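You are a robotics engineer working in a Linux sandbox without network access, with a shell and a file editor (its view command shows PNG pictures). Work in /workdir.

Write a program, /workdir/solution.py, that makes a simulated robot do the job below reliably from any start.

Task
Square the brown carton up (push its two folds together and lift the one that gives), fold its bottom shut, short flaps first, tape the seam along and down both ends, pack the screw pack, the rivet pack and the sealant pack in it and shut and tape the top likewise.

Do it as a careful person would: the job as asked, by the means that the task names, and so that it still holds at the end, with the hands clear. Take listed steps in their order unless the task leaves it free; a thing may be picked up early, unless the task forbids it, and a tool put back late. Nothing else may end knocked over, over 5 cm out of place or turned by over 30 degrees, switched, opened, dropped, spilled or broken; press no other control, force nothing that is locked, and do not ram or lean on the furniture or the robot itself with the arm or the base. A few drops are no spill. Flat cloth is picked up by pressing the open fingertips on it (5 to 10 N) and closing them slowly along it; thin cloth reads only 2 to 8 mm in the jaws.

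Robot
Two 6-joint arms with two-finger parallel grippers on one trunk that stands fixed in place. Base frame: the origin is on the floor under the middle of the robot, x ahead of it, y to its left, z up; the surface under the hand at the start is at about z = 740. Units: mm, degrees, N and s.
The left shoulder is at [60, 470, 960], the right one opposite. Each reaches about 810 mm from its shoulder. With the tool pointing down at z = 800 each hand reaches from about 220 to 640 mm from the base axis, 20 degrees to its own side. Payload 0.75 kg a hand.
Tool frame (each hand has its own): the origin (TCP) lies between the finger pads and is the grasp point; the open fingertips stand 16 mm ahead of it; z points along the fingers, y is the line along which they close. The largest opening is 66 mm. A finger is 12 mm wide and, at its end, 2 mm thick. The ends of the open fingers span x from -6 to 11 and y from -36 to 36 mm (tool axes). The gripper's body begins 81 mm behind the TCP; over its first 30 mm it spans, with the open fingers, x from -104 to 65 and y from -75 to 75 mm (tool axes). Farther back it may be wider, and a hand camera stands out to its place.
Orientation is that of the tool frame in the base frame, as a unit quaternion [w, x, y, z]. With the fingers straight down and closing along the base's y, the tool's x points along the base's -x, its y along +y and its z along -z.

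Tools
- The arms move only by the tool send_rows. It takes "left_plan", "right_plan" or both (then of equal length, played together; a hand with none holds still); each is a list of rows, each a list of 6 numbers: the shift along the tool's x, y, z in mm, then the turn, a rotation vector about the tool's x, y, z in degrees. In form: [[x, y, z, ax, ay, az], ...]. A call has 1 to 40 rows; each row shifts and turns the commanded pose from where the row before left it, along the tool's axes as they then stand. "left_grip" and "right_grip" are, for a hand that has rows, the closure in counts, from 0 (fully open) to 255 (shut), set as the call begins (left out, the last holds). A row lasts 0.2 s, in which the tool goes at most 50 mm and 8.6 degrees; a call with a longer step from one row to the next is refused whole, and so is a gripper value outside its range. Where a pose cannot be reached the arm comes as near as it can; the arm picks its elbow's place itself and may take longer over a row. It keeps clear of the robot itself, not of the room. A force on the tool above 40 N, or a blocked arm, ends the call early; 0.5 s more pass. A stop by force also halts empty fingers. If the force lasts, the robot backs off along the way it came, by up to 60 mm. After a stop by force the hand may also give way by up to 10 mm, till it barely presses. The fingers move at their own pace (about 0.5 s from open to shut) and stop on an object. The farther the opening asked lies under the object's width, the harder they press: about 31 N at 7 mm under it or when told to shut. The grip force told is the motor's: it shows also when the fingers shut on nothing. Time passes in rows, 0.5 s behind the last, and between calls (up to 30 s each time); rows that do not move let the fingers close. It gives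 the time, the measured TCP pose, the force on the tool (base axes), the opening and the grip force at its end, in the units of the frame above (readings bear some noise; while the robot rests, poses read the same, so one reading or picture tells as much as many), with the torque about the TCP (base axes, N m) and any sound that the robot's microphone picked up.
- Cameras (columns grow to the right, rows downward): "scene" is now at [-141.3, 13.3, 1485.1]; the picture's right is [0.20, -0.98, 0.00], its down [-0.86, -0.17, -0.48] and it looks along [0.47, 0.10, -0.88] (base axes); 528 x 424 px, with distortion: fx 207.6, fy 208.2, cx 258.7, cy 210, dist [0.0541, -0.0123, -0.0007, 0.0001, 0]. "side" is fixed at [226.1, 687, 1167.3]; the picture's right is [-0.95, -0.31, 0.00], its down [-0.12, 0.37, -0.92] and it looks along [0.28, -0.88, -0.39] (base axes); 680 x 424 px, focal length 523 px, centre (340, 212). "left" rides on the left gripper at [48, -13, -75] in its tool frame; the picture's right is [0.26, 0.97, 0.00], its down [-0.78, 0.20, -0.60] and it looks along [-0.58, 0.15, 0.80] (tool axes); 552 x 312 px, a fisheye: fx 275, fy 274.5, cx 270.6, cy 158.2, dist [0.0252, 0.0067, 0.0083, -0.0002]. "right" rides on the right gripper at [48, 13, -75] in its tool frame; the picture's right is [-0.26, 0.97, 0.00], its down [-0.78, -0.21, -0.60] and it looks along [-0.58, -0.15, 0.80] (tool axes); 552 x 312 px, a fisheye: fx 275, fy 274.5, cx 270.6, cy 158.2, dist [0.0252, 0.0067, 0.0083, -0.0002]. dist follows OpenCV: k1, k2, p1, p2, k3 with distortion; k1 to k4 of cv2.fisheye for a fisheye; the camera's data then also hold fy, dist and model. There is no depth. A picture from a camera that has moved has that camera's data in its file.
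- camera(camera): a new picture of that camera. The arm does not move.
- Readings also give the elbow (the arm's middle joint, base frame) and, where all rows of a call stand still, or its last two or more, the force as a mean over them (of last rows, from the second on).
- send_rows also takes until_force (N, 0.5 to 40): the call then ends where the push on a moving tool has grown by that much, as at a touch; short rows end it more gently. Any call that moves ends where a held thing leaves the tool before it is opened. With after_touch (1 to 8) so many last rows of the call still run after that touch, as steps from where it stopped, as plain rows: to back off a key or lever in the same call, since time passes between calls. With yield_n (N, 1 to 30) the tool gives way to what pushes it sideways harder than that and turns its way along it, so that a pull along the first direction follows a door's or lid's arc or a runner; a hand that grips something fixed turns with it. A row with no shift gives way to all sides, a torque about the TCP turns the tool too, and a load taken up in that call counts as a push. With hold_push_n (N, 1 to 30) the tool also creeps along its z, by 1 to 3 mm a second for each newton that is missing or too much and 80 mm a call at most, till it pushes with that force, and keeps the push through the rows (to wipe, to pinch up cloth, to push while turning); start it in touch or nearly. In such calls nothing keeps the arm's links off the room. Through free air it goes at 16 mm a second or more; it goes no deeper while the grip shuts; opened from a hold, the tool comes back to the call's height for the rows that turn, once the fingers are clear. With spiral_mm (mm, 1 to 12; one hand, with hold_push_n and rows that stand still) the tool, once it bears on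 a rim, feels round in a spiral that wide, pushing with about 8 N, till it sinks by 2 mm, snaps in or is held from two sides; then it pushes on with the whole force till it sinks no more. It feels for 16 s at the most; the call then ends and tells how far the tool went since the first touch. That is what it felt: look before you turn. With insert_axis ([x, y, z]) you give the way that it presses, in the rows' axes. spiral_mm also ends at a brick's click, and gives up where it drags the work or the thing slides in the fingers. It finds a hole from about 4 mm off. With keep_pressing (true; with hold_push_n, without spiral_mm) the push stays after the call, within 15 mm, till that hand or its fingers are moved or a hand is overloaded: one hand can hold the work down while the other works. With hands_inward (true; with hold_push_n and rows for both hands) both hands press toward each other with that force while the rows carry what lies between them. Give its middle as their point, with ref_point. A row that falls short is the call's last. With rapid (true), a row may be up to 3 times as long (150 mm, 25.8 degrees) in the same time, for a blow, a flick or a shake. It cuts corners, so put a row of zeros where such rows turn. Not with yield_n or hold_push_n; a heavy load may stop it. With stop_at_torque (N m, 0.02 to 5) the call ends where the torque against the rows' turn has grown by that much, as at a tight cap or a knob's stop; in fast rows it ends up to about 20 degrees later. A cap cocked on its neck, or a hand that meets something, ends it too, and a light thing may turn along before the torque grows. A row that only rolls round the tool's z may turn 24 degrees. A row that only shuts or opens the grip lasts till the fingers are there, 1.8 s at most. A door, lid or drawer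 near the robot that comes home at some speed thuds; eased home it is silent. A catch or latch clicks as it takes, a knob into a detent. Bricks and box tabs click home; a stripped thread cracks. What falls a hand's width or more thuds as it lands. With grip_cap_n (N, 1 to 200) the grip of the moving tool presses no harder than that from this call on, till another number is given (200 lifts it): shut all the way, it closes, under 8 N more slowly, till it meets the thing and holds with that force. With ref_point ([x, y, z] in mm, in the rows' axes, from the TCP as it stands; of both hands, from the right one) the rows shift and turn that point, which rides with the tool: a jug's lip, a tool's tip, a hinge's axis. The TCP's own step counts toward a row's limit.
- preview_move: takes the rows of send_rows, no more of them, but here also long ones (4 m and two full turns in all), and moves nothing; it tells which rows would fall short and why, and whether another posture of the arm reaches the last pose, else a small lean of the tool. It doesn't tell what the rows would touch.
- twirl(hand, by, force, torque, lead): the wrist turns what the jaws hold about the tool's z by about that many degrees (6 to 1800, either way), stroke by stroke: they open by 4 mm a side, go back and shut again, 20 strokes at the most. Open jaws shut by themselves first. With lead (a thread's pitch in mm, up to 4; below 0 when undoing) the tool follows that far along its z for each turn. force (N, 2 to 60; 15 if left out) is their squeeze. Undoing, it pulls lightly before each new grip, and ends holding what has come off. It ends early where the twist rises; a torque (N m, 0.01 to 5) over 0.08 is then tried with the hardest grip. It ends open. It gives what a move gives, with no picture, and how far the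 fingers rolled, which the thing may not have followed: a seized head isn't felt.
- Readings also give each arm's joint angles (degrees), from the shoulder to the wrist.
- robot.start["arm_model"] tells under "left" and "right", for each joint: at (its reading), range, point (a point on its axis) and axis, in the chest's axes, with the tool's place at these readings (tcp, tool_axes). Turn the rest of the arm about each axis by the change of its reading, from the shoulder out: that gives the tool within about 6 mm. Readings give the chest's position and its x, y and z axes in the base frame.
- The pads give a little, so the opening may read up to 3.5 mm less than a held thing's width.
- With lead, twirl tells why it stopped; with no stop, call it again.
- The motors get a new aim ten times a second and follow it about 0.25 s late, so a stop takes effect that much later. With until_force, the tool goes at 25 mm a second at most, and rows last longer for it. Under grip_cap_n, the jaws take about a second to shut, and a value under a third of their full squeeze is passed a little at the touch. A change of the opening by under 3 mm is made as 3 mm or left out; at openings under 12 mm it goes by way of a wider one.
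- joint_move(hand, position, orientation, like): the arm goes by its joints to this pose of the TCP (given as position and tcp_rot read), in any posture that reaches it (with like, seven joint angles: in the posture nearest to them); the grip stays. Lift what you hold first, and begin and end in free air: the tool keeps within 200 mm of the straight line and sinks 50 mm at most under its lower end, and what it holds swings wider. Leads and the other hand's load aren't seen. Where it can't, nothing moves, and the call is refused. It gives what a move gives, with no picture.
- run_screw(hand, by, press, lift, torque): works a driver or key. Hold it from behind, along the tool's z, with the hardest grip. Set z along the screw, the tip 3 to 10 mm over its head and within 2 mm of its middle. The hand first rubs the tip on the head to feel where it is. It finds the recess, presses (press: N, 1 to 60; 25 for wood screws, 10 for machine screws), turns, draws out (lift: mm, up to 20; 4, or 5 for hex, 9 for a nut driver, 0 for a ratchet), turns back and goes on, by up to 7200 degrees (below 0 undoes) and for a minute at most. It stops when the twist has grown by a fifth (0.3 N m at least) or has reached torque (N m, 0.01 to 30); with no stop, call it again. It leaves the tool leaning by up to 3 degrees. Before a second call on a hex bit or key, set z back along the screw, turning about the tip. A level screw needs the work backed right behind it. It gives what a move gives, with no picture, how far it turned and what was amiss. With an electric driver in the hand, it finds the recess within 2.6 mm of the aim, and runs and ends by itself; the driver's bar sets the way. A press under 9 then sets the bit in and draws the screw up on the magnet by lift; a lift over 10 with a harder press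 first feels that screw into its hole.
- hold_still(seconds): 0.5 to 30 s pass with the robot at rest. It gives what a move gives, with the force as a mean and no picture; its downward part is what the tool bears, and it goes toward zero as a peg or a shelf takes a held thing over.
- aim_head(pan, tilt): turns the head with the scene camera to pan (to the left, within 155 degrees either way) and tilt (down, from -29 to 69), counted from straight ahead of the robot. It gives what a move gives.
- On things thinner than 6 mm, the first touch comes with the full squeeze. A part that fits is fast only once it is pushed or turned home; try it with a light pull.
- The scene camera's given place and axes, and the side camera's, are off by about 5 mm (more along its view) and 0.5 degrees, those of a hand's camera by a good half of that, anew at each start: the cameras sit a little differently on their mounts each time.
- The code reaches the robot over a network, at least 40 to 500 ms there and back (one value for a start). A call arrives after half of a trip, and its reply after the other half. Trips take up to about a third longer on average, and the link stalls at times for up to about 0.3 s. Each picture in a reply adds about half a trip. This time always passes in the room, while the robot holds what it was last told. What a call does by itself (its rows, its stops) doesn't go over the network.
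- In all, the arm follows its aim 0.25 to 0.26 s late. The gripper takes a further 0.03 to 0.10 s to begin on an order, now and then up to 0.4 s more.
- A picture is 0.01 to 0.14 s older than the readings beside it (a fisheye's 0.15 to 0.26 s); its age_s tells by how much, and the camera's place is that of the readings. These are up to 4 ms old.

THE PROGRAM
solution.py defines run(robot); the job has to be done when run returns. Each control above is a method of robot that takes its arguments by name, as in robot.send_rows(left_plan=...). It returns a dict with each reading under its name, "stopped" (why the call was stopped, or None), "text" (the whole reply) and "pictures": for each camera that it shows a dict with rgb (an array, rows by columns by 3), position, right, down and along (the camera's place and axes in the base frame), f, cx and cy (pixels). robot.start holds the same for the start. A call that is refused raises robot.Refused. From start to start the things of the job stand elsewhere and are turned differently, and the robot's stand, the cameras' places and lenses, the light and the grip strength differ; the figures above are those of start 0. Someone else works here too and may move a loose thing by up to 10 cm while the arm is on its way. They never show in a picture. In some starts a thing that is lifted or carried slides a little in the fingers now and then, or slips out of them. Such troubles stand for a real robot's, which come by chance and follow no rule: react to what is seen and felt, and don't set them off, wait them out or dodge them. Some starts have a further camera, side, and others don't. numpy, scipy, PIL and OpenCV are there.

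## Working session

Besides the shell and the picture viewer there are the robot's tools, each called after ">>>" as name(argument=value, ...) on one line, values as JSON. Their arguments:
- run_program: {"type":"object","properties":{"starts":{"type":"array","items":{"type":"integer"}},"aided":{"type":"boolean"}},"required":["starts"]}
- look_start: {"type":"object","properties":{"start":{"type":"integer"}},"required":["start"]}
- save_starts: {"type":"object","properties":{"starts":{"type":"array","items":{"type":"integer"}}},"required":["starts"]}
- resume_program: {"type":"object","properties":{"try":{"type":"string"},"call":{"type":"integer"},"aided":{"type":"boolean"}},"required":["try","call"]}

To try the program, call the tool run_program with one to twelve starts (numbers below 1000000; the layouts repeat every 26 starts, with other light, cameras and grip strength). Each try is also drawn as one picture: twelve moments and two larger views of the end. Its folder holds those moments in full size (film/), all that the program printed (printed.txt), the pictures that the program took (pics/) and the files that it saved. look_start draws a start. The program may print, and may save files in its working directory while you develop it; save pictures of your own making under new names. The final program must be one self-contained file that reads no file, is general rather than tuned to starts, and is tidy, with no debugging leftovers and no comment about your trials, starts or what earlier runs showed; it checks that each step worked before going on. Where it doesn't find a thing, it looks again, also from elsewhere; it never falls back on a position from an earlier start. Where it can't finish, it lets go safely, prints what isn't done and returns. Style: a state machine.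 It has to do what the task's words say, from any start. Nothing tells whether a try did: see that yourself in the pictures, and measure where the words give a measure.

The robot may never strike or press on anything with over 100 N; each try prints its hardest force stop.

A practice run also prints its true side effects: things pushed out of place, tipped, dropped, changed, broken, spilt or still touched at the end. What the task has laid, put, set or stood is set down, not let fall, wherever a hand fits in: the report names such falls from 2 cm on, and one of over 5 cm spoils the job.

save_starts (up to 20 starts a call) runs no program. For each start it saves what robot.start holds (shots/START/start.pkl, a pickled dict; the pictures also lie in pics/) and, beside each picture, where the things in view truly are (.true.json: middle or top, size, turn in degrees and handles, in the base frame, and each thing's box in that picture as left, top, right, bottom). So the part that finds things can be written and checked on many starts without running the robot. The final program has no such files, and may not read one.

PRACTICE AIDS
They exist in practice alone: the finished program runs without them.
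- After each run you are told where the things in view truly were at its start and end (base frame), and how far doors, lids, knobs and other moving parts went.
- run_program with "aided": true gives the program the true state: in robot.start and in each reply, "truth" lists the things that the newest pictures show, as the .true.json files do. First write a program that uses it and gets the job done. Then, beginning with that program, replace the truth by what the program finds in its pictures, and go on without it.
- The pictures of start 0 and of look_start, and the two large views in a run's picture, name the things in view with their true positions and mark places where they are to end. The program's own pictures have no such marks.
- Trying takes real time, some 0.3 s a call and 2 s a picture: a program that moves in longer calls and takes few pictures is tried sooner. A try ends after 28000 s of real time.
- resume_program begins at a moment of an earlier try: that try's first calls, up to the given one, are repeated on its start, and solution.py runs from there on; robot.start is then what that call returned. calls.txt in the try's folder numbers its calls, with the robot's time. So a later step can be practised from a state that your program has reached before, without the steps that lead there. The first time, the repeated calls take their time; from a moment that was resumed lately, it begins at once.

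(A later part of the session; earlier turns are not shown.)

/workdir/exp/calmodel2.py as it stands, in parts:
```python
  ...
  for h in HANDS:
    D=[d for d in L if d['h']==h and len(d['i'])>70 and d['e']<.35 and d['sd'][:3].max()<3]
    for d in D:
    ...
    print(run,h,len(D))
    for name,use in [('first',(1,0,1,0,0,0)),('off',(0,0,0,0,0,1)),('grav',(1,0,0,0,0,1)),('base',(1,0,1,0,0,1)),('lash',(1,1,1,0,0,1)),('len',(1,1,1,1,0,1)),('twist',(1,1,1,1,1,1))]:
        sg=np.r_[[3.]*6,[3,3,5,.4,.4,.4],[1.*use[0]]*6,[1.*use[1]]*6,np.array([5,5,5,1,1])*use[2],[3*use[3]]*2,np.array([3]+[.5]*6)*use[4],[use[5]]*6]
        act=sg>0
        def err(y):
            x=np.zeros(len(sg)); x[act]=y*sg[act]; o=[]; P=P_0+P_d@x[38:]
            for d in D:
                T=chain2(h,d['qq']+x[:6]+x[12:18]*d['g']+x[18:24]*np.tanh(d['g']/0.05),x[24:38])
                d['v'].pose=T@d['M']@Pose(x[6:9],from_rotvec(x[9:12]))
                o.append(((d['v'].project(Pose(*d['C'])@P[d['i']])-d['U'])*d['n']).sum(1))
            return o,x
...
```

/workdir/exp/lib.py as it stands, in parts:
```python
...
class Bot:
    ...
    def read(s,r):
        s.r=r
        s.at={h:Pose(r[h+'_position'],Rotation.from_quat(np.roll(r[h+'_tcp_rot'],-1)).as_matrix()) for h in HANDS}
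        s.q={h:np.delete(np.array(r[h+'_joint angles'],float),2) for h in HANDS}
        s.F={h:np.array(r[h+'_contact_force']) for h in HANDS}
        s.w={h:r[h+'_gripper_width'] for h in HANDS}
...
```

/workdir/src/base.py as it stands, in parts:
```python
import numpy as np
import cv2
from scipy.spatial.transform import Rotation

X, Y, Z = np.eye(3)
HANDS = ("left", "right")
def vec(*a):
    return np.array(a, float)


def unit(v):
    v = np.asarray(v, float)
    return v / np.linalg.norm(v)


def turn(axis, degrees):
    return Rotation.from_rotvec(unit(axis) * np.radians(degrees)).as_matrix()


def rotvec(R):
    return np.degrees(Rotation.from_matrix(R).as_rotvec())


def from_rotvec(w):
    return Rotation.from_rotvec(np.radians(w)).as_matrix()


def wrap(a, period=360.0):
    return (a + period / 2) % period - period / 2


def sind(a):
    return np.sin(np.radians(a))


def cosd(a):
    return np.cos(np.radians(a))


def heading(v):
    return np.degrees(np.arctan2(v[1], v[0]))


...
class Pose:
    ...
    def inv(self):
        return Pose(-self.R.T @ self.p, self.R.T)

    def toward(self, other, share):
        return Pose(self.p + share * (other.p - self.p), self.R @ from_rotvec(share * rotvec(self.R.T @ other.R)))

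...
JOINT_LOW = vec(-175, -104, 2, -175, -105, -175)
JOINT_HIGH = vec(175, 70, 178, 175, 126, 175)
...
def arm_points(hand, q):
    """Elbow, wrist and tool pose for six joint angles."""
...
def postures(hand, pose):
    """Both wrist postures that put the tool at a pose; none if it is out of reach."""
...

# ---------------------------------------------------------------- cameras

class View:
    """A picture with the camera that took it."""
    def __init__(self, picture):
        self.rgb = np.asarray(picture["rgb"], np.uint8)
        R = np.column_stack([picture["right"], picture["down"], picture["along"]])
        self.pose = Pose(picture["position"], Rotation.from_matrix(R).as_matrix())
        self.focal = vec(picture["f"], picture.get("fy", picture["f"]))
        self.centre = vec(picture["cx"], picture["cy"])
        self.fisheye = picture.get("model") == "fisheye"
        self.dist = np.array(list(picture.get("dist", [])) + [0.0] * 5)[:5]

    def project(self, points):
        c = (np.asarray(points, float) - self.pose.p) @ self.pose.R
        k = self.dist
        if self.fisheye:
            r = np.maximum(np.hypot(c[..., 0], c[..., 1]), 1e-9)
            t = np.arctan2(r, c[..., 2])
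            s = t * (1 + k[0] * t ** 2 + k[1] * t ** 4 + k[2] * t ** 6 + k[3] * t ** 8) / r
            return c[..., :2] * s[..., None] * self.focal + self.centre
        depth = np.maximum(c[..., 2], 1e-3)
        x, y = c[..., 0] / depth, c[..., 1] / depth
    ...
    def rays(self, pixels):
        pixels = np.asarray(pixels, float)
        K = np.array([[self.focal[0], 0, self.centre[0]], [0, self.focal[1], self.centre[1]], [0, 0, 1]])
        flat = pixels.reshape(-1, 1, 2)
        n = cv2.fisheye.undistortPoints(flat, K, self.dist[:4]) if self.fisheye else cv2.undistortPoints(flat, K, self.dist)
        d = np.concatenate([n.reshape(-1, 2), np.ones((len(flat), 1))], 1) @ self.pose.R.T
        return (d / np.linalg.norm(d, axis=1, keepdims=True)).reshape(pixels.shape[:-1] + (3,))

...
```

```bash
cd /workdir; python3 - <<'E'
s=open('exp/calmodel2.py').read()
s=s.replace("[('first',(1,0,1,0,0,0)),('off',(0,0,0,0,0,1)),('grav',(1,0,0,0,0,1)),('base',(1,0,1,0,0,1)),('lash',(1,1,1,0,0,1)),('len',(1,1,1,1,0,1)),('twist',(1,1,1,1,1,1))]",
"[('first',(1,0,1,0,0,0,0,0)),('sin',(0,0,0,0,0,1,1,0)),('dir',(0,0,0,0,0,1,0,1)),('both',(1,1,0,0,0,1,1,1)),('base',(1,1,1,0,0,1,1,1))]")
s=s.replace("[use[5]]*6]","[use[5]]*6,[2*use[6]]*12,[use[7]]*6]").replace("x[38:]\n","x[38:44]\n").replace("np.tanh(d['g']/0.05),","np.tanh(d['g']/0.05)+x[44:50]*sind(d['qq']-Q0)+x[50:56]*(cosd(d['qq']-Q0)-1)+x[56:]*d['dir'],")
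s=s.replace("    D=[d for d in L if d['h']==h and len","    Q0=vec(25,20,80,0,50,0); pq=vec(0,-15,85,0,95,0)\n    for d in L:\n        if d['h']==h: d['dir']=np.sign((d['q']-pq)*MIRROR[h]); pq=d['q']\n    Q0=Q0*MIRROR[h]\n    D=[d for d in L if d['h']==h and len")
s=s.replace("*{'off'","*{'sin':[x[:6],x[44:50],x[50:56]],'dir':[x[56:]],'both':[x[13:18],x[19:24],np.sort(m)[::4]],'off'")
open('exp/calmodel2.py','w').write(s)
E
cd exp; export OMP_NUM_THREADS=1; time python3 calmodel2.py
```

```text
009_start12 left 20
  sin 20 px 0.6 [ 1.87 -1.18  0.96 -5.44 -0.83  2.21] [ 0.78  0.33 -0.2  -0.24 -0.33 -0.06] [-0.58  0.9  -0.23 -0.14  0.11  0.03]
  dir 20 px 0.47 [ 0.06 -0.01 -0.08 -0.18 -0.12 -0.06]
  both 20 px 0.36 [ 0.07  0.03  0.52 -0.15 -4.27] [-0.09  0.01 -0.19  0.02  0.41] [0.14 0.26 0.31 0.4  0.48]
  base 20 px 0.35 [-0.49  0.39 -1.95 -1.12  0.  ] [-0.07  0.27  1.18 -0.13 -1.15]
009_start12 right 20
  sin 18 px 0.77 [ 0.18  0.01 -0.12  1.37 -1.29  2.71] [ 0.15 -0.45  0.24 -0.59 -1.08 -0.22] [-0.45  0.68  0.31  0.84 -1.13  0.13]
  dir 18 px 0.7 [-0.13  0.27  0.11 -0.23 -0.1  -0.15]
  both 18 px 0.43 [-0.09  0.33  0.83 -0.23 20.3 ] [-0.09 -0.09 -0.02  0.14 -1.58] [0.17 0.36 0.39 0.46 0.65]
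  base 18 px 0.42 [-9.3  -2.75  2.85 -0.21 -0.18] [-0.44  0.57  0.34 -0.67 19.85]
009_start23 left 21
  sin 21 px 0.25 [-1.08  0.94 -1.14  3.43  1.38 -1.67] [-0.3  -0.13 -0.15 -0.09 -0.25 -0.  ] [ 0.03  1.21 -0.17 -0.02  0.03 -0.08]
  dir 21 px 0.28 [-0.02  0.01 -0.02 -0.04 -0.01 -0.04]
  both 21 px 0.22 [ 0.2  -0.25 -0.21  0.09  1.64] [-0.08 -0.   -0.02  0.06 -0.08] [0.1  0.17 0.19 0.23 0.26 0.36]
  base 21 px 0.2 [ 3.49 -1.47 -1.7  -0.2  -0.13] [ 0.12 -0.22 -0.08  0.14  1.83]
009_start23 right 19
  sin 19 px 0.23 [ 0.08  0.11 -0.35 -0.8   0.84 -0.48] [ 0.08  0.05  0.13  0.08  0.27 -0.09] [ 0.03  0.02 -0.22 -0.03  0.1   0.16]
  dir 19 px 0.27 [ 0.04 -0.04  0.04  0.06  0.04 -0.01]
  both 19 px 0.21 [-0.21  0.08 -0.41 -0.08 -0.99] [ 0.09 -0.06  0.12  0.08  0.16] [0.13 0.15 0.17 0.23 0.27]
  base 19 px 0.2 [ 2.88  1.64 -0.17  0.06 -0.1 ] [-0.07  0.06 -0.26  0.15 -1.26]
009_start18 left 21
  sin 19 px 0.79 [-1.8  -0.34  0.36  4.07 -2.39 -5.1 ] [ 0.77  0.05 -0.04 -0.44 -0.17 -0.13] [-0.5  -0.87  0.13 -0.11  0.1  -0.04]
  dir 19 px 0.47 [ 0.02 -0.01 -0.05 -0.24 -0.16 -0.23]
  both 19 px 0.35 [ 0.1   0.07  0.57 -0.2   1.38] [ 0.02 -0.07 -0.22 -0.18 -0.14] [0.23 0.28 0.35 0.39 0.45]
  base 19 px 0.34 [-10.2    3.4    2.53  -0.81  -0.57] [0.17 0.02 0.71 0.01 2.6 ]
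009_start18 right 20
  sin 20 px 0.55 [ 0.6   0.16 -0.28 -1.9   0.4  -1.96] [ 0.05 -0.74 -0.62 -0.6  -0.25 -0.16] [ 0.36  0.9  -0.44  0.14  0.53  0.15]
  dir 20 px 0.58 [ 0.11 -0.05 -0.09 -0.29 -0.07 -0.12]
  both 20 px 0.4 [-0.16 -0.07  0.57 -0.4   1.61] [ 0.11  0.03  0.16  0.06 -0.26] [0.14 0.22 0.31 0.38 0.68]
  base 20 px 0.36 [-1.14  1.99 -2.13 -0.24  0.49] [-0.08 -0.18  0.22 -0.73  0.91]
real	0m36.262s
user	0m36.066s
sys	0m0.115s
```

```bash
cd /workdir
cat > exp/fing.py <<'E'
from lib import *
import glob
A=[]
for h in HANDS:
    ims=[];M=[]
    for f in sorted(glob.glob('/workdir/shots/*/start.pkl')):
        d=pickle.load(open(f,'rb')); v=View(d['pictures'][h]); ims.append(v.rgb.astype(np.float32)/np.percentile(v.rgb,80)*200)
        T=Pose(d[h+'_position'],Rotation.from_quat(np.roll(d[h+'_tcp_rot'],-1)).as_matrix()); m=T.inv()@v.pose; M.append(np.r_[m.p,rotvec(m.R),v.focal,v.centre])
    print(np.mean(M,0).round(2),np.std(M,0))
    im=np.median(ims,0); im=(255*(im/255)**.6).clip(0,255).astype(np.uint8)[:,:,::-1]; k=2.6
    im=cv2.resize(im,None,fx=k,fy=k,interpolation=cv2.INTER_CUBIC); m=np.mean(M,0); v.pose=Pose(m[:3],from_rotvec(m[3:6]))
    for y in(-33,33):
        for z in range(-44,17,10):
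            for x in range(-30,31,10):
                p=(v.project(vec(x,y,z))+.5)*k-.5; cv2.circle(im,tuple(int(round(a)) for a in p),2,(0,0,255) if x==0 else (0,255,0),-1)
    A.append(im)
cv2.imwrite('/workdir/v/a.png',A[0])
E
cd exp; python3 fing.py
```

```text
[ 48.2 -12.9 -74.4 -31.1 -24.   72.4 275.  274.5 270.6 158.2] [0.4 0.3 0.2 0.1 0.1 0.1 0.  0.  0.  0. ]
[ 48.3  12.9 -74.5 -25.7 -33.4 100.8 275.  274.5 270.6 158.2] [0.6 0.5 0.2 0.1 0.1 0.1 0.  0.  0.  0. ]
```

View /workdir/v/a.png

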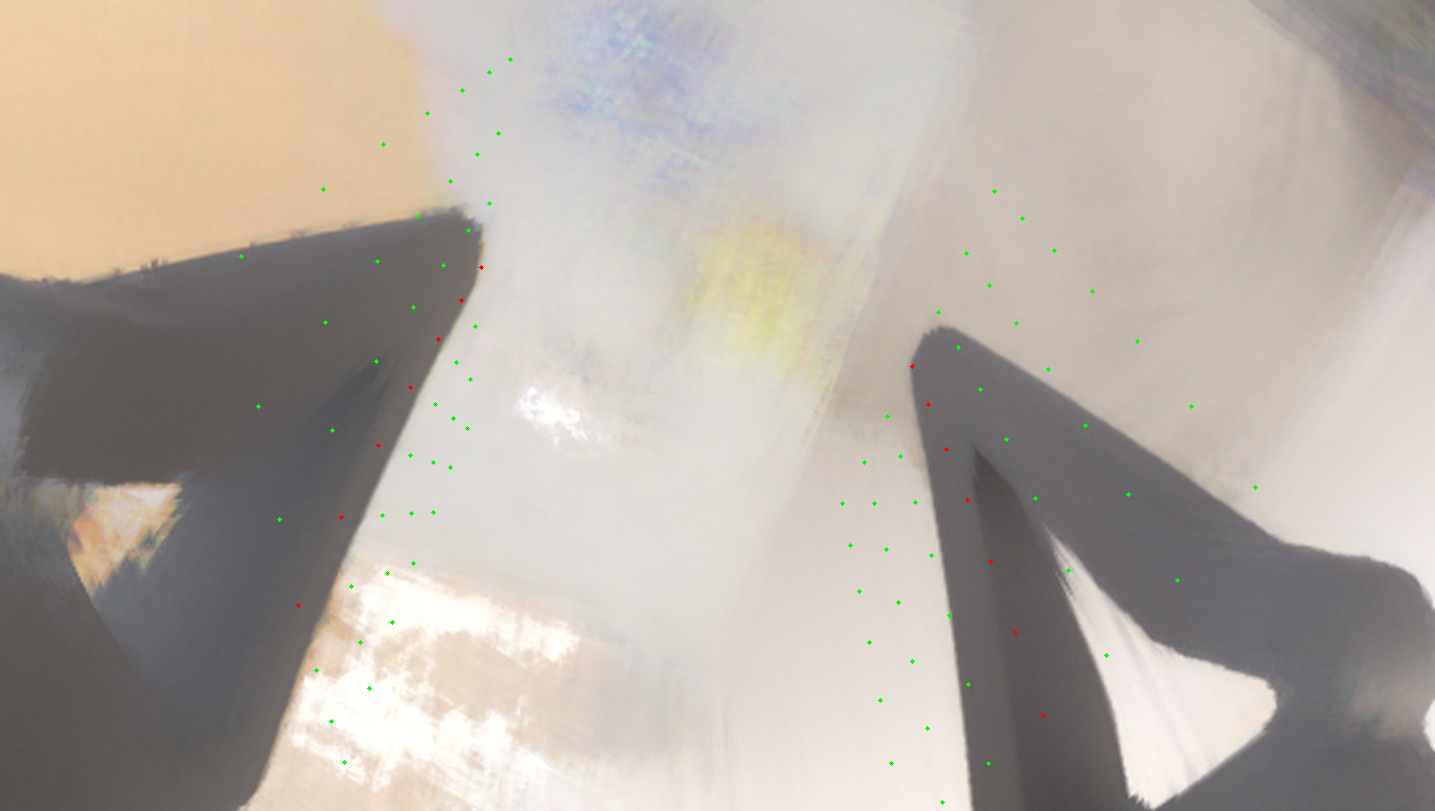

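```bash
cd /workdir; cat > exp/fing.py <<'E'
from lib import *
import glob
for h in HANDS:
    ims=[];M=[]
    for f in sorted(glob.glob('/workdir/shots/*/start.pkl')):
        d=pickle.load(open(f,'rb')); v=View(d['pictures'][h]); ims.append(v.rgb.astype(np.float32).max(2)/np.percentile(v.rgb,80))
        T=Pose(d[h+'_position'],Rotation.from_quat(np.roll(d[h+'_tcp_rot'],-1)).as_matrix()); m=T.inv()@v.pose; M.append(np.r_[m.p,rotvec(m.R)])
    m=np.mean(M,0); v.pose=Pose(m[:3],from_rotvec(m[3:6])); print(h,[round(x,2) for x in m.tolist()])
    im=cv2.resize(np.median(ims,0),None,fx=4,fy=4,interpolation=cv2.INTER_CUBIC)
    cs,_=cv2.findContours((im<0.55).astype(np.uint8),cv2.RETR_EXTERNAL,cv2.CHAIN_APPROX_NONE)
    for c in sorted(cs,key=cv2.contourArea)[-2:]:
        p=(cv2.approxPolyDP(c,5,True)[:,0]+.5)/4-.5
        for u in p:
            if u[0]<60 or u[0]>500 or u[1]>312: continue
            r=v.rays(u); y=33*np.sign(u[0]-276)
            print('  ',u,'y:',v.pose.p+r*(y-v.pose.p[1])/r[1],'x:',v.pose.p+r*(11-v.pose.p[0])/r[0])
        print()
E
cd exp; python3 fing.py
```

```text
left [48.18, -12.88, -74.37, -31.13, -23.98, 72.42]
   [354.9 128.1] y: [ 5.2 33.  17.3] x: [11.  26.8  5. ]
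   [349.4 143.1] y: [-1.2 33.  15.9] x: [11.  21.7 -6.4]
   [365.4 235.1] y: [ -9.4  33.  -24. ] x: [ 11.   16.7 -41.8]
   [373.9 311.4] y: [-14.5  33.  -47.5] x: [ 11.   14.3 -58.4]
   [442.6 311.4] y: [  8.6  33.  -58.2] x: [ 11.   30.2 -59.2]
   [438.9 307.4] y: [  8.  33. -57.] x: [ 11.   29.6 -58.3]
   [436.9 308.1] y: [  7.4  33.  -56.9] x: [ 11.   29.  -58.4]
   [436.4 305.9] y: [  7.5  33.  -56.4] x: [ 11.   29.  -57.9]
   [433.4 305.9] y: [  6.7  33.  -56. ] x: [ 11.   28.2 -57.9]
   [425.9 269.1] y: [  8.3  33.  -47.7] x: [ 11.   29.9 -49.5]
   [408.6 226.4] y: [  8.4  33.  -35.1] x: [ 11.   30.  -37.7]
   [408.9 224.4] y: [  8.7  33.  -34.8] x: [ 11.   30.3 -37. ]
   [411.1 226.1] y: [  9.2  33.  -35.7] x: [ 11.   30.8 -37.5]
   [404.4 205.9] y: [  9.9  33.  -29.4] x: [ 11.   31.7 -30.7]
   [414.1 214.1] y: [ 11.6  33.  -33.9] x: [ 11.   33.8 -33.2]
   [422.1 225.4] y: [ 12.4  33.  -38.2] x: [ 11.   34.8 -36.8]
   [442.6 245.6] y: [ 15.2  33.  -46.2] x: [ 11.   38.8 -42.7]
   [455.4 251.9] y: [ 17.4  33.  -49.5] x: [ 11.   42.5 -44.4]
   [485.6 260.4] y: [ 22.5  33.  -55.3] x: [ 11.   53.6 -46.8]
   [490.6 265.9] y: [ 22.9  33.  -56.8] x: [ 11.   54.6 -48.5]
   [490.9 272.1] y: [ 22.3  33.  -57.7] x: [ 11.   53.2 -50.4]
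   [483.9 283.1] y: [ 20.1  33.  -58.5] x: [ 11.   47.8 -53.4]
   [443.4 311.4] y: [  8.8  33.  -58.3] x: [ 11.   30.4 -59.2]
   [492.1 208.1] y: [ 29.1  33.  -48.7] x: [ 11.   76.5 -24.3]
   [448.6 177.4] y: [ 25.1  33.  -35.4] x: [ 11.   60.9 -11.7]
   [375.9 131.1] y: [13.5 33.   1.9] x: [11.  36.3  7.4]
   [364.6 125.4] y: [10.3 33.  11. ] x: [11.  32.2  9.5]
   [360.6 125.1] y: [ 8.7 33.  14. ] x: [11.  30.3  8.8]

   [181.1  84.1] y: [ 10.9 -33.    7.5] x: [ 11.  -32.9   7.2]
   [172.9  79.9] y: [ 16.5 -33.   -3. ] x: [ 11.  -36.5   9.3]
   [119.6  90.4] y: [ 27.4 -33.  -35.6] x: [ 11.  -48.9  -5. ]
   [115.4  89.1] y: [ 28.3 -33.  -37.1] x: [ 11.  -50.5  -4.7]
   [114.6  91.1] y: [ 28.1 -33.  -37.4] x: [ 11.  -50.1  -6. ]
   [ 60.9 102.1] y: [ 32.8 -33.  -50.8] x: [ 11.  -61.5 -17.4]
   [ 90.9 311.4] y: [ -4.5 -33.  -60. ] x: [ 11.  -27.1 -64.2]
   [ 96.4 305.9] y: [ -6.3 -33.  -58. ] x: [ 11.  -26.6 -63.2]
   [100.6 298.9] y: [ -7.2 -33.  -56.1] x: [ 11.  -26.4 -62.1]
   [114.4 257.6] y: [ -5.8 -33.  -46.6] x: [ 11.  -26.7 -55.3]
   [135.1 206.1] y: [ -4.7 -33.  -32.2] x: [ 11.  -27.  -44.7]
   [162.1 147.1] y: [ -2.7 -33.   -9.6] x: [ 11.  -27.6 -27. ]
   [182.1 108.9] y: [ -1.2 -33.   13. ] x: [ 11.  -28.   -8.6]
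   [184.9  93.6] y: [  4.2 -33.   14.7] x: [ 11.  -29.9   0.9]
   [184.6  88.1] y: [  7.  -33.   13.3] x: [ 11.  -31.    4.8]

right [48.27, 12.88, -74.51, -25.68, -33.38, 100.82]
   [181.9 126.4] y: [  7.9 -33.   14.2] x: [ 11.  -29.5   7.4]
   [178.4 125.6] y: [  9.6 -33.   11.9] x: [ 11.  -31.4   8.9]
   [173.1 128.1] y: [ 11.3 -33.    7.5] x: [ 11.  -33.3   8. ]
   [171.1 126.9] y: [ 12.3 -33.    6.6] x: [ 11.  -34.7   9.6]
   [122.9 156.1] y: [ 21.6 -33.  -23.2] x: [ 11.  -51.3  -2.7]
   [107.6 163.1] y: [ 24.1 -33.  -29.2] x: [ 11.  -57.8  -4.7]
   [102.6 168.9] y: [ 24.3 -33.  -31.6] x: [ 11.  -58.5  -7.8]
   [ 99.1 168.1] y: [ 25.2 -33.  -32.4] x: [ 11.  -61.1  -6.6]
   [ 95.9 173.1] y: [ 25.1 -33.  -34.1] x: [ 11.  -60.9  -9.5]
   [ 97.4 311.4] y: [  9.  -33.  -58.5] x: [ 11.  -30.7 -59.4]
   [ 80.6 254.9] y: [ 18.3 -33.  -51. ] x: [ 11.  -44.1 -45.3]
   [ 90.9 246.4] y: [ 17.  -33.  -47.9] x: [ 11.  -41.7 -42.8]
   [ 95.1 246.4] y: [ 16.  -33.  -47.2] x: [ 11.  -40.1 -42.9]
   [100.1 240.4] y: [ 15.5 -33.  -45.2] x: [ 11.  -39.3 -41.2]
   [110.6 235.1] y: [ 13.5 -33.  -42.1] x: [ 11.  -36.3 -39.8]
   [112.1 232.4] y: [ 13.5 -33.  -41.3] x: [ 11.  -36.3 -38.9]
   [114.1 231.9] y: [ 13.  -33.  -40.8] x: [ 11.  -35.6 -38.9]
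   [113.9 233.9] y: [ 12.8 -33.  -41.2] x: [ 11.  -35.4 -39.5]
   [116.4 231.6] y: [ 12.5 -33.  -40.2] x: [ 11.  -34.9 -38.9]
   [115.6 227.1] y: [ 13.2 -33.  -39.5] x: [ 11.  -35.9 -37.3]
   [118.1 228.1] y: [ 12.4 -33.  -39.2] x: [ 11.  -34.8 -37.8]
   [132.1 212.4] y: [ 10.5 -33.  -32.4] x: [ 11.  -32.4 -32.9]
   [132.1 217.9] y: [  9.8 -33.  -33.6] x: [ 11.  -31.5 -34.9]
   [127.9 227.1] y: [  9.8 -33.  -36.7] x: [ 11.  -31.6 -37.8]
   [129.9 230.9] y: [  8.7 -33.  -37. ] x: [ 11.  -30.4 -39.1]
   [119.6 255.6] y: [  8.7 -33.  -44.3] x: [ 11.  -30.4 -46.1]
   [119.9 265.1] y: [  7.6 -33.  -46.2] x: [ 11.  -29.2 -48.6]
   [116.9 267.4] y: [  8.2 -33.  -47.2] x: [ 11.  -29.8 -49.1]
   [118.1 270.9] y: [  7.5 -33.  -47.7] x: [ 11. -29. -50.]
   [113.6 298.4] y: [  5.9 -33.  -53.9] x: [ 11.  -27.5 -56.3]
   [110.6 298.6] y: [  6.7 -33.  -54.4] x: [ 11.  -28.3 -56.4]
   [110.1 304.4] y: [  6.3 -33.  -55.6] x: [ 11.  -27.9 -57.7]
   [106.4 304.9] y: [  7.3 -33.  -56.2] x: [ 11.  -28.9 -57.8]
   [105.4 311.4] y: [  7.  -33.  -57.5] x: [ 11.  -28.5 -59.2]
   [166.6 311.4] y: [-14.1 -33.  -47.8] x: [ 11.  -14.6 -58.5]
   [168.6 288.4] y: [-12.6 -33.  -41.2] x: [ 11.  -15.2 -54.1]
   [172.6 272.1] y: [-12.6 -33.  -35.8] x: [ 11.  -15.2 -50.8]
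   [171.6 266.6] y: [-11.4 -33.  -34.5] x: [ 11.  -15.8 -49.5]
   [174.6 262.9] y: [-12.4 -33.  -32.6] x: [ 11.  -15.3 -48.7]
   [172.6 259.9] y: [-11.  -33.  -32.4] x: [ 11.  -15.9 -48. ]
   [175.4 249.9] y: [-11.1 -33.  -28.6] x: [ 11.  -15.9 -45.7]
   [174.4 243.9] y: [ -9.8 -33.  -27.3] x: [ 11.  -16.6 -44.2]
   [189.4 152.6] y: [ -1.8 -33.   10. ] x: [ 11.  -21.3 -11.6]
   [189.1 138.1] y: [  1.6 -33.   15.4] x: [ 11.  -23.7  -2.8]

   [359.1  83.1] y: [10.7 33.   8.7] x: [11.  32.9  8.1]
   [358.9  85.9] y: [ 9.4 33.   9.5] x: [11.  32.2  6.1]
   [355.6  88.1] y: [ 6.3 33.  14.9] x: [11.  30.7  4.9]
   [356.4 101.1] y: [ 0.4 33.  16.2] x: [11.  28.5 -3.9]
   [389.1 164.4] y: [ -2.2  33.  -18.7] x: [ 11.   27.7 -33.3]
   [398.1 184.6] y: [ -3.1  33.  -26. ] x: [ 11.   27.5 -39.3]
   [397.1 185.9] y: [ -4.2  33.  -25.4] x: [ 11.   27.2 -39.6]
   [405.4 200.6] y: [ -3.5  33.  -31.5] x: [ 11.   27.4 -43.5]
   [422.1 241.1] y: [ -4.5  33.  -43.1] x: [ 11.   27.1 -52.4]
   [426.6 257.1] y: [ -5.8  33.  -46.6] x: [ 11.   26.7 -55.3]
   [430.6 262.6] y: [ -4.8  33.  -48.6] x: [ 11.   27.  -56.4]
   [430.4 266.4] y: [ -5.8  33.  -49. ] x: [ 11.   26.7 -56.9]
   [437.6 281.9] y: [ -5.2  33.  -53.1] x: [ 11.   26.9 -59.6]
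   [442.1 299.1] y: [ -6.4  33.  -56.6] x: [ 11.   26.6 -62.3]
   [450.1 311.4] y: [ -4.6  33.  -60. ] x: [ 11.   27.1 -64.3]
   [470.6  99.4] y: [ 32.3  33.  -49. ] x: [ 11.   59.7 -15.2]
   [455.1  94.6] y: [ 31.3  33.  -45.6] x: [ 11.   57.  -11.1]
   [366.9  80.1] y: [15.7 33.  -1.4] x: [11.  35.9  9.3]
```

```bash
cd /workdir; python3 - <<'E'
s=open('src/base.py').read()
s=s.replace('''def turn(axis, degrees):
    return Rotation.from_rotvec(unit(axis) * np.radians(degrees)).as_matrix()
''','''def turn(axis, degrees):
    x, y, z = unit(axis)
    K = np.array([[0, -z, y], [z, 0, -x], [-y, x, 0]])
    return np.eye(3) + sind(degrees) * K + (1 - cosd(degrees)) * (K @ K)
''')
s=s.replace("import cv2\n","import cv2\nfrom scipy.optimize import least_squares\n")
i=s.index("# ---------------------------------------------------------------- cameras")
open('src/base.py','w').write(s[:i].rstrip()+"\n")
open('src/view.py','w').write(s[i:])
E
cat > src/arms.py <<'E'
# ---------------------------------------------------------------- moving the arms

OPEN, SHUT = 66.0, 0.0
PARK = vec(0, -15, 85, 0, 95, 0)
FINGERTIP = vec(3, 0, 16)


class Trouble(Exception):
    """A step cannot be done as planned."""


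def tip_at(point, R):
    """Tool pose that puts the middle between the fingertips at a point."""
    return Pose(np.asarray(point, float) - R @ FINGERTIP, R)


class Arms:
    """Moves the tools to true poses: the joints' zero errors are taken out of commands and readings."""

    def __init__(self, robot):
        self.robot = robot
        self.zero = {h: np.zeros(6) for h in HANDS}
        self.read(robot.start)
        self.command = dict(self.reading)

    def read(self, reply):
        self.reading = {h: Pose(reply[h + "_position"], Rotation.from_quat(np.roll(reply[h + "_tcp_rot"], -1)).as_matrix())
                        for h in HANDS}
        self.angles = {h: np.delete(np.array(reply[h + "_joint angles"], float), 2) for h in HANDS}
        self.force = {h: np.array(reply.get(h + "_mean force", reply[h + "_contact_force"]), float) for h in HANDS}
        self.width = {h: reply[h + "_gripper_width"] for h in HANDS}

    def joints(self, hand, read_pose=None):
        """True joint angles of a pose as the motors read it (by default, of the commanded one)."""
        q = self.angles[hand]
        options = postures(hand, read_pose or self.command[hand]) or [q]
        return min((q + wrap(o - q) for o in options), key=lambda o: np.abs(o - q).sum()) + self.zero[hand]

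    def at(self, hand):
        return arm_points(hand, self.joints(hand, self.reading[hand]))[2]

    def aim(self, hand):
        return arm_points(hand, self.joints(hand))[2]

    def solve(self, hand, pose, near, margin=1.0):
        """The joint angles within their ranges that reach a pose and are nearest to `near`; None if there are none."""
        options = [wrap(q - self.zero[hand]) for q in postures(hand, pose)]
        options = [q + self.zero[hand] for q in options if (q > JOINT_LOW + margin).all() and (q < JOINT_HIGH - margin).all()]
        return min(options, key=lambda q: np.abs(q - near).sum(), default=None)

    def trace(self, paths, step, swing):
        """Joint angles, row by row, that take the hands through their waypoints together.

        A pose is approached along a straight line, a set of joint angles by turning the joints evenly."""
        now = {h: self.joints(h) for h in paths}
        rows = {h: [] for h in paths}
        for k in range(max(len(path) for path in paths.values())):
            goals = {h: path[min(k, len(path) - 1)] for h, path in paths.items()}
            begin = {h: arm_points(h, now[h])[2] for h in paths}
            count = 1
            while True:
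                leg, worst = {}, 0.0
                for h, goal in goals.items():
                    leg[h], q, before = [], now[h], begin[h]
                    for share in np.arange(1, count + 1) / count:
                        if isinstance(goal, Pose):
                            pose = begin[h].toward(goal, share)
                            after = self.solve(h, pose, q)
                            if after is None or count > 400:
                                raise Trouble(f"the {h} hand cannot get to {goal.p.round()}")
                        else:
                            after = now[h] + share * (goal - now[h])
                            pose = arm_points(h, after)[2]
                        worst = max(worst, np.linalg.norm(pose.p - before.p) / step, np.abs(after - q).max() / 15,
                                    np.linalg.norm(rotvec(before.R.T @ pose.R)) / swing)
                        leg[h].append(after)
                        q, before = after, pose
                if worst <= 1.02:
                    break
                count = int(np.ceil(count * worst))
            for h in paths:
                rows[h] += leg[h]
                now[h] = leg[h][-1]
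        return rows

    def move(self, step=35.0, swing=8.0, grip=None, wait=0, options=None, **paths):
        """Sends the hands along their waypoints; `grip` gives openings in mm. False if the move was cut short."""
        paths = {h: p if isinstance(p, list) else [p] for h, p in paths.items()}
        arguments = dict(options or {})
        for h, opening in (grip or {}).items():
            arguments[h + "_grip"] = int(round(255 * (1 - opening / OPEN)))
            paths.setdefault(h, [self.joints(h)])
        rows = {h: r + r[-1:] * wait for h, r in self.trace(paths, step, swing).items()}
        for first in range(0, max(len(r) for r in rows.values()), 40):
            poses = {h: [self.command[h]] + [arm_points(h, q - self.zero[h])[2] for q in r[first:first + 40]]
                     for h, r in rows.items()}
            for h, line in poses.items():
                steps = [a.inv() @ b for a, b in zip(line, line[1:])]
                arguments[h + "_plan"] = [[*s.p.tolist(), *rotvec(s.R).tolist()] for s in steps]
            reply = self.robot.send_rows(**arguments)
            self.read(reply)
            cut_short = bool(reply["stopped"]) or "out of reach" in reply["text"]
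            for h, line in poses.items():
                if not cut_short:
                    self.command[h] = line[-1]
                elif "row's line" in reply["text"]:
                    fine = [a.toward(b, s) for a, b in zip(line, line[1:]) for s in np.linspace(0, 1, 11)]
                    self.command[h] = min(fine, key=lambda p: np.linalg.norm(p.p - self.reading[h].p))
                else:
                    self.command[h] = self.reading[h]
            if cut_short:
                return False
        return True

    def touch(self, hand, shift, force=9.0):
        """Creeps along a shift; True if something was met on the way."""
        return not self.move(step=3.0, options={"until_force": force}, **{hand: self.aim(hand) + shift})

    def settle(self, hand):
        """In free air: commands the present aim anew as a whole pose, so that no error of earlier stops is left in it."""
        pose, q = self.command[hand], self.joints(hand) - self.zero[hand]
        try:
            self.read(self.robot.joint_move(hand=hand, position=pose.p.tolist(), like=np.insert(q, 2, 0.0).tolist(),
                                            orientation=np.roll(Rotation.from_matrix(pose.R).as_quat(), 1).tolist()))
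        except self.robot.Refused:
            pass
E
cat >> src/view.py <<'E'

    def ground_map(self, image, pose, half, cell):
        """An image of this view laid out on the x-y plane of a pose: rows along x, columns along y."""
        x, y = np.meshgrid(*(np.arange(-h, h + cell / 2, cell) for h in half), indexing="ij")
        return sample(image, self.project(pose @ np.stack([x, y, 0 * x], -1)))


def sample(image, pixels, outside=0):
    pixels = np.asarray(pixels, np.float32)
    grid = pixels if pixels.ndim == 3 else pixels[None]
    values = cv2.remap(image, grid[..., 0], grid[..., 1], cv2.INTER_LINEAR, borderValue=outside)
    return values if pixels.ndim == 3 else values[0]


def ramp(value, zero, one):
    return np.clip((value - zero) / (one - zero), 0, 1)
E
python3 - <<'E'
s=open('src/view.py').read()
s=s.replace('''[0.0] * 5)[:5]
''','''[0.0] * 5)[:5]
        self.smooth = cv2.GaussianBlur(self.rgb.astype(np.float32), (0, 0), 0.7) + 4
        logs = np.log(self.smooth)
        self.red, self.yellow = logs[..., 0] - logs[..., 1], logs[..., 1] - logs[..., 2]
        self.brown, self.off_brown = 0.55 * self.red + 0.83 * self.yellow, 0.83 * self.red - 0.55 * self.yellow
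        self.light = self.smooth.max(2) / np.float32(np.percentile(self.smooth, 85))
        self.card = (ramp(self.brown, 0.21, 0.29) * ramp(self.brown, 0.66, 0.58) * ramp(np.abs(self.off_brown), 0.08, 0.05)
                     * ramp(self.light, 0.15, 0.25))
        self.dark = cv2.morphologyEx(((self.light < 0.55) & (self.brown < 0.25)).astype(np.float32), cv2.MORPH_OPEN,
                                     np.ones((5, 5)))
''')
open('src/view.py','w').write(s)
E
cat > src/calib.py <<'E'
# ---------------------------------------------------------------- fitting outlines to pictures

BENCH = 740.0
MOUNT = {"left": Pose((48.2, -12.9, -74.4), from_rotvec((-31.13, -23.98, 72.42))),
         "right": Pose((48.2, 12.9, -74.4), from_rotvec((-25.68, -33.38, 100.82)))}


def on_bench(x, y, yaw):
    return Pose((x, y, BENCH), turn(Z, yaw))


def nudge(pose, change):
    return pose @ Pose(change[:3], from_rotvec(change[3:6]))


class Outline:
    """Points on straight edges, each with the edge's direction and the side on which the outside lies."""

    def __init__(self, edges):
        rows = [(vec(*a) + f * (vec(*b) - a), unit(vec(*b) - a), out)
                for a, b, out, count in edges for f in (np.arange(count) + 0.5) / count]
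        self.points, self.along, self.out = np.array(rows, float).transpose(1, 0, 2)

    def in_view(self, view, pose):
        pixels = view.project(pose @ self.points)
        along = view.project(pose @ (self.points + self.along)) - pixels
        normals = np.stack([-along[:, 1], along[:, 0]], 1) / (np.linalg.norm(along, axis=1, keepdims=True) + 1e-9)
        out = view.project(pose @ (self.points + self.out)) - pixels
        return pixels, normals * np.sign((out * normals).sum(1))[:, None]


class Scan:
    """Looks for an edge along short lines that cross the expected one."""

    def __init__(self, pixels, normals, reach):
        self.pixels, self.normals, self.reach = pixels, normals, reach
        self.steps = np.arange(-reach, reach + 0.1, 0.5)

    def __call__(self, image, offset, outside=0):
        return sample(image, self.pixels[:, None] + (self.steps + offset)[None, :, None] * self.normals[:, None], outside)

    def border(self, mask, depth):
        """How much like the mask's border each place is."""
        return np.mean([self(mask, -d) - self(mask, d) for d in np.arange(0.5, depth)], 0)

    def contrast(self, view):
        return np.sqrt(np.linalg.norm(self(view.smooth, 1) - self(view.smooth, -1), axis=2) / 60)

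    def best(self, score, least):
        """The lines that have an edge, its pixel on each, and their normals."""
        j = (score * np.exp(-0.5 * (self.steps / (1.5 * self.reach)) ** 2)).argmax(1)
        i = np.flatnonzero((score[np.arange(len(j)), j] > least) & (j > 0) & (j < len(self.steps) - 1))
        a, b, c = (score[i, j[i] + k] for k in (-1, 0, 1))
        along = self.steps[j[i]] + 0.5 * np.clip(0.5 * (a - c) / np.minimum(a - 2 * b + c, -1e-6), -1, 1)
        return i, self.pixels[i] + along[:, None] * self.normals[i], self.normals[i]


def flat_outline(slots):
    """Edges of the flat carton's upper layer, from the middle of the wall that lies underneath."""
    edges = []
    for s in (-1, 1):
        edges += [((-116.7, 50 * s, 7.4), (-116.7, 132.5 * s, 7.4), -X, 8), ((-116.7, 132.5 * s, 7.4), (47, 132.5 * s, 13.1), s * Y, 14),
                  ((52.8, 136.3 * s, 13.3), (287, 136.3 * s, 13.3), s * Y, 20), ((287, 52 * s, 13.3), (287, 136.3 * s, 13.3), X, 8)]
        if slots:
            edges += [((47, 52 * s, 13.1), (47, 132 * s, 13.1), X, 8), ((52.8, 52 * s, 13.3), (52.8, 132 * s, 13.3), -X, 8)]
    return Outline(edges)


FLAT_RIM, FLAT_TOP, FLAT_MIDDLE = flat_outline(False), flat_outline(True), vec(85, 0, 12)
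FINGERS = Outline([edge for s in (-1, 1) for edge in (((-3.5, 34 * s, 12), (-14, 36.7 * s, -20), -X, 8),
                                                      ((10.5, 38 * s, 8), (17.3, 48.5 * s, -22.3), X, 8))])


def match_flat(view, pose, reach):
    """Points of the flat carton's outline with the pixels and normals of the edges found near them."""
    outline = FLAT_RIM if reach > 6 else FLAT_TOP
    scan = Scan(*outline.in_view(view, pose), reach)
    if reach > 6:
        score = scan.border(view.card, 8)
    else:
        score = scan.contrast(view) * (scan(view.card, -2) > 0.6) * (scan(view.light, -2) > 0.85 * scan(view.light, -7))
    i, pixels, normals = scan.best(score * (scan(view.dark, 4, 1) < 0.5), 0.45)
    return outline.points[i], pixels, normals


def misses(view, pose, matches):
    points, pixels, normals = matches
    return ((view.project(pose @ points) - pixels) * normals).sum(1)


def search_flat(view):
    """The flat carton's pose on the bench from one picture of the whole bench, or None."""
    best = (0.55, None)
    for yaw in range(-180, 0, 3):
        frame = on_bench(450, -200, yaw) + 12 * Z
        card = view.ground_map(view.card, frame, (800, 800), 8)
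        score = 2.1 * cv2.blur(card, (33, 51)) - 1.5 * cv2.blur(card, (39, 57))
        i, j = np.unravel_index(score.argmax(), score.shape)
        if score[i, j] > best[0]:
            best = (score[i, j], frame @ Pose((8 * i - 800, 8 * j - 800, 0)))
    if best[1] is None:
        return None

    def slot_darkness(pose):
        strips = [view.ground_map(view.light, pose @ Pose((50, y, 13)), (16, 35), 2).mean(1) for y in (-92, 92)]
        return sum(np.median(strip) - strip.min() for strip in strips)

    return max((refine_flat(view, best[1] @ Pose(R=turn(Z, half)) @ Pose(-FLAT_MIDDLE)) for half in (0, 180)), key=slot_darkness)


def refine_flat(view, pose):
    start = vec(*pose.p[:2], heading(pose.R[:, 0]))
    x = start
    for reach in (8, 4, 2.5):
        matches = match_flat(view, on_bench(*x), reach)
        x = least_squares(lambda x: np.r_[misses(view, on_bench(*x), matches) * 5 / reach, (x - start) / 30], x, loss="cauchy").x
    return on_bench(*x)


class Calibration:
    """Finds the joints' zero errors and the cameras' seats from pictures of the flat carton and of the fingers."""

    ARM_SPREAD = vec(1.8, 0.9, 0.9, 4, 2.5, 4, 3, 3, 5, 0.35, 0.35, 0.35)
    SPREAD = np.r_[ARM_SPREAD, ARM_SPREAD, 5, 5, 8, 0.5, 0.5, 0.5, 40, 40, 5]

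    def __init__(self, scene, flat):
        self.scene, self.scene_pose, self.first_flat = scene, scene.pose, flat
        self.shots = []
        self.x = np.zeros(len(self.SPREAD))
        self.apply(self.x)

    def apply(self, x):
        x = x * self.SPREAD
        self.zero = {h: x[12 * k:12 * k + 6] for k, h in enumerate(HANDS)}
        self.mount = {h: nudge(MOUNT[h], x[12 * k + 6:]) for k, h in enumerate(HANDS)}
        self.scene_error = x[24:30]
        self.scene.pose = nudge(self.scene_pose, self.scene_error)
        self.flat = self.first_flat @ Pose((x[30], x[31], 0), turn(Z, x[32]))
        self.tools = [arm_points(hand, q + self.zero[hand])[2] for hand, q, _, _, _ in self.shots]
        for tool, (hand, _, view, _, _) in zip(self.tools, self.shots):
            view.pose = tool @ self.mount[hand]

    def add(self, hand, q, view):
        """Takes in a hand camera's picture at read joint angles q, if the carton can be made out in it."""
        view.pose = MOUNT[hand]
        scan = Scan(*FINGERS.in_view(view, Pose()), 26)
        i, pixels, normals = scan.best(scan.border(view.light, 2) * (scan(view.dark, -4) > 0.5) * (scan(view.dark, -8) > 0.5)
                                       * (scan(view.dark, 5) + scan(view.dark, 14) < 0.5), 0.15)
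        fingers = FINGERS.points[i], pixels, normals
        told, change = arm_points(hand, q + self.zero[hand])[2] @ self.mount[hand], np.zeros(6)
        for reach in (45, 25, 15, 8, 5, 3, 2.5):
            view.pose = nudge(told, change)
            matches = match_flat(view, self.flat, reach)

            def residuals(c):
                view.pose = nudge(told, c)
                return np.r_[misses(view, self.flat, matches) * 5 / reach, c[:3] / 15, c[3:] / 5]

            change = least_squares(residuals, change, loss="cauchy").x
        view.pose = nudge(told, change)
        good = np.abs(misses(view, self.flat, matches)) < 1.0
        if good.sum() >= 70:
            self.shots.append((hand, q, view, tuple(m[good] for m in matches), fingers))

    def residuals(self, x):
        self.apply(x)
        parts = [x, misses(self.scene, self.flat, self.scene_matches)]
        for tool, (_, _, view, carton, fingers) in zip(self.tools, self.shots):
            parts += [misses(view, self.flat, carton) / 3, misses(view, tool, fingers) / 3]
        return np.concatenate(parts)

    def solve(self):
        """Fits all pictures together and drops those that disagree with the others."""
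        while True:
            self.apply(self.x)
            self.scene_matches = match_flat(self.scene, refine_flat(self.scene, self.flat), 2.5)
            for loss in ("soft_l1", "cauchy"):
                self.x = least_squares(self.residuals, self.x, loss=loss, max_nfev=12).x
            self.apply(self.x)
            errors = [np.abs(misses(view, self.flat, carton)).mean() for _, _, view, carton, _ in self.shots]
            if max(errors, default=0) < 1.6:
                return errors
            del self.shots[int(np.argmax(errors))]
E
cat > exp/dev.py <<'E'
# loads the sources into one namespace
import sys, pickle, json, os, glob
ORDER=open('/workdir/src/ORDER').read().split()
for _n in ORDER: exec(compile(open(f'/workdir/src/{_n}.py').read(),f'/workdir/src/{_n}.py','exec'))
np.set_printoptions(precision=1,suppress=True,linewidth=200)
E
echo "base arms view calib" > src/ORDER
cat > exp/t_cal.py <<'E'
from dev import *
import time
np.set_printoptions(precision=2)
bad=[]
for f in sorted(glob.glob('/workdir/shots/*/start.pkl')):
    v=View(pickle.load(open(f,'rb'))['pictures']['scene']); T={}
    for g in glob.glob(f[:-9]+'pics/*.true.json'):
        for t in json.load(open(g))['things']: T[t['name']]=t
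    t=T['brown carton inside']; C=on_bench(*t['top'][:2],t['yaw'])@Pose((0,44.5,0)); P=search_flat(v)
    m=lambda im:np.median(v.ground_map(im,C@Pose(FLAT_MIDDLE),(180,110),10))
    bad.append(np.r_[(C.inv()@P).p[:2],heading((C.inv()@P).R[:,0]),m(v.brown),m(v.off_brown),m(v.light)] if P else [99]*6)
print(np.min(bad,0),np.max(bad,0))
for run in ['009_start12','009_start23','009_start18']:
    fs=sorted(glob.glob(f'/workdir/runs/{run}/p0*.pkl')); ref=None
    for sub in [fs[1:],fs[1::4],fs[2::4],fs[3::4]]:
        t=time.time(); v=View(pickle.load(open(fs[0],'rb'))['pic']); c=Calibration(v,search_flat(v))
        for f in sub:
            d=pickle.load(open(f,'rb')); h='left' if 'left' in f else 'right'; c.add(h,d['q'][h],View(d['pic']))
        n=len(c.shots); e=c.solve()
        tips=np.array([arm_points(h,q+c.zero[h])[2].p for h,q in (('left',vec(55,45,70,10,40,-20)),('right',vec(35,35,90,10,50,-20)))])
        if ref is None: ref=tips; print(c.zero,[(MOUNT[h].inv()@c.mount[h]).p for h in HANDS],c.scene_error)
        print(len(sub),n,len(e),round(np.mean(e),2),c.flat.p[:2],round(heading(c.flat.R[:,0]),1),(tips-ref).ravel().round(1),round(time.time()-t))
E
cd exp; OMP_NUM_THREADS=1 python3 t_cal.py
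```

```text
[-10.69  -5.38  -0.93   0.36   0.01   0.76] [99. 99. 99. 99. 99. 99.]
{'left': array([-2.2 , -0.36,  0.13,  5.4 , -0.74, -2.3 ]), 'right': array([-0.5 , -0.23,  0.21,  1.03, -2.07,  1.71])} [array([-2.87,  0.54, -2.82]), array([ 0.61, -5.12, -2.39])] [-0.11  1.71 -1.73 -0.44 -0.63 -0.89]
44 36 35 0.74 [ 388.73 -160.51] -106.4 [0. 0. 0. 0. 0. 0.] 8
11 10 10 0.43 [ 390.52 -160.42] -106.7 [ 1.1 -0.4 -0.7  1.   0.6 -2.8] 2
11 7 7 0.29 [ 387.32 -161.  ] -106.9 [-0.4  1.6  1.8 -2.8  1.2 -0.6] 1
11 8 8 0.47 [ 391.49 -156.93] -105.9 [ 1.8  3.3  0.8  2.  -3.5  0.1] 2
{'left': array([ 1.28,  0.45, -0.62, -3.51,  1.44,  1.65]), 'right': array([ 0.41, -0.26,  0.33, -0.75,  0.78, -0.11])} [array([-2.34,  0.75,  4.54]), array([-1.76, -0.38,  0.53])] [  0.41   0.72 -10.35   0.13   0.2    0.2 ]
44 40 40 0.48 [ 421.93 -144.54] -89.8 [0. 0. 0. 0. 0. 0.] 6
11 9 9 0.25 [ 421.08 -141.91] -89.3 [ 0.8  2.   0.9 -1.4  1.7 -0.9] 2
11 10 10 0.41 [ 424.22 -146.69] -89.9 [ 1.2 -1.1 -0.4  2.5 -2.1 -1.2] 1
11 10 10 0.34 [ 421.81 -146.14] -89.9 [-0.2  0.1  1.5  0.1 -1.2  0.5] 1
{'left': array([ 1.83,  0.77, -0.86, -4.17, -2.5 ,  4.31]), 'right': array([ 0.33,  0.51, -0.59, -2.08,  0.14, -2.16])} [array([ 2.25, -0.64,  1.78]), array([-1.31,  0.1 ,  3.  ])] [ 0.02 -1.   -2.08  0.46  0.4  -0.05]
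44 38 36 0.72 [ 454.6  -109.58] -70.9 [0. 0. 0. 0. 0. 0.] 9
11 11 10 0.38 [ 454.2  -108.42] -70.9 [-0.6  2.3  1.9  0.4  0.8  0.4] 2
11 9 9 0.4 [ 456.57 -111.9 ] -71.1 [ 2.4 -1.7 -1.9  1.8 -2.   1.4] 1
11 7 7 0.4 [ 452.33 -108.73] -71.2 [-2.7  0.8  0.4 -2.1  0.7 -3.3] 1
```

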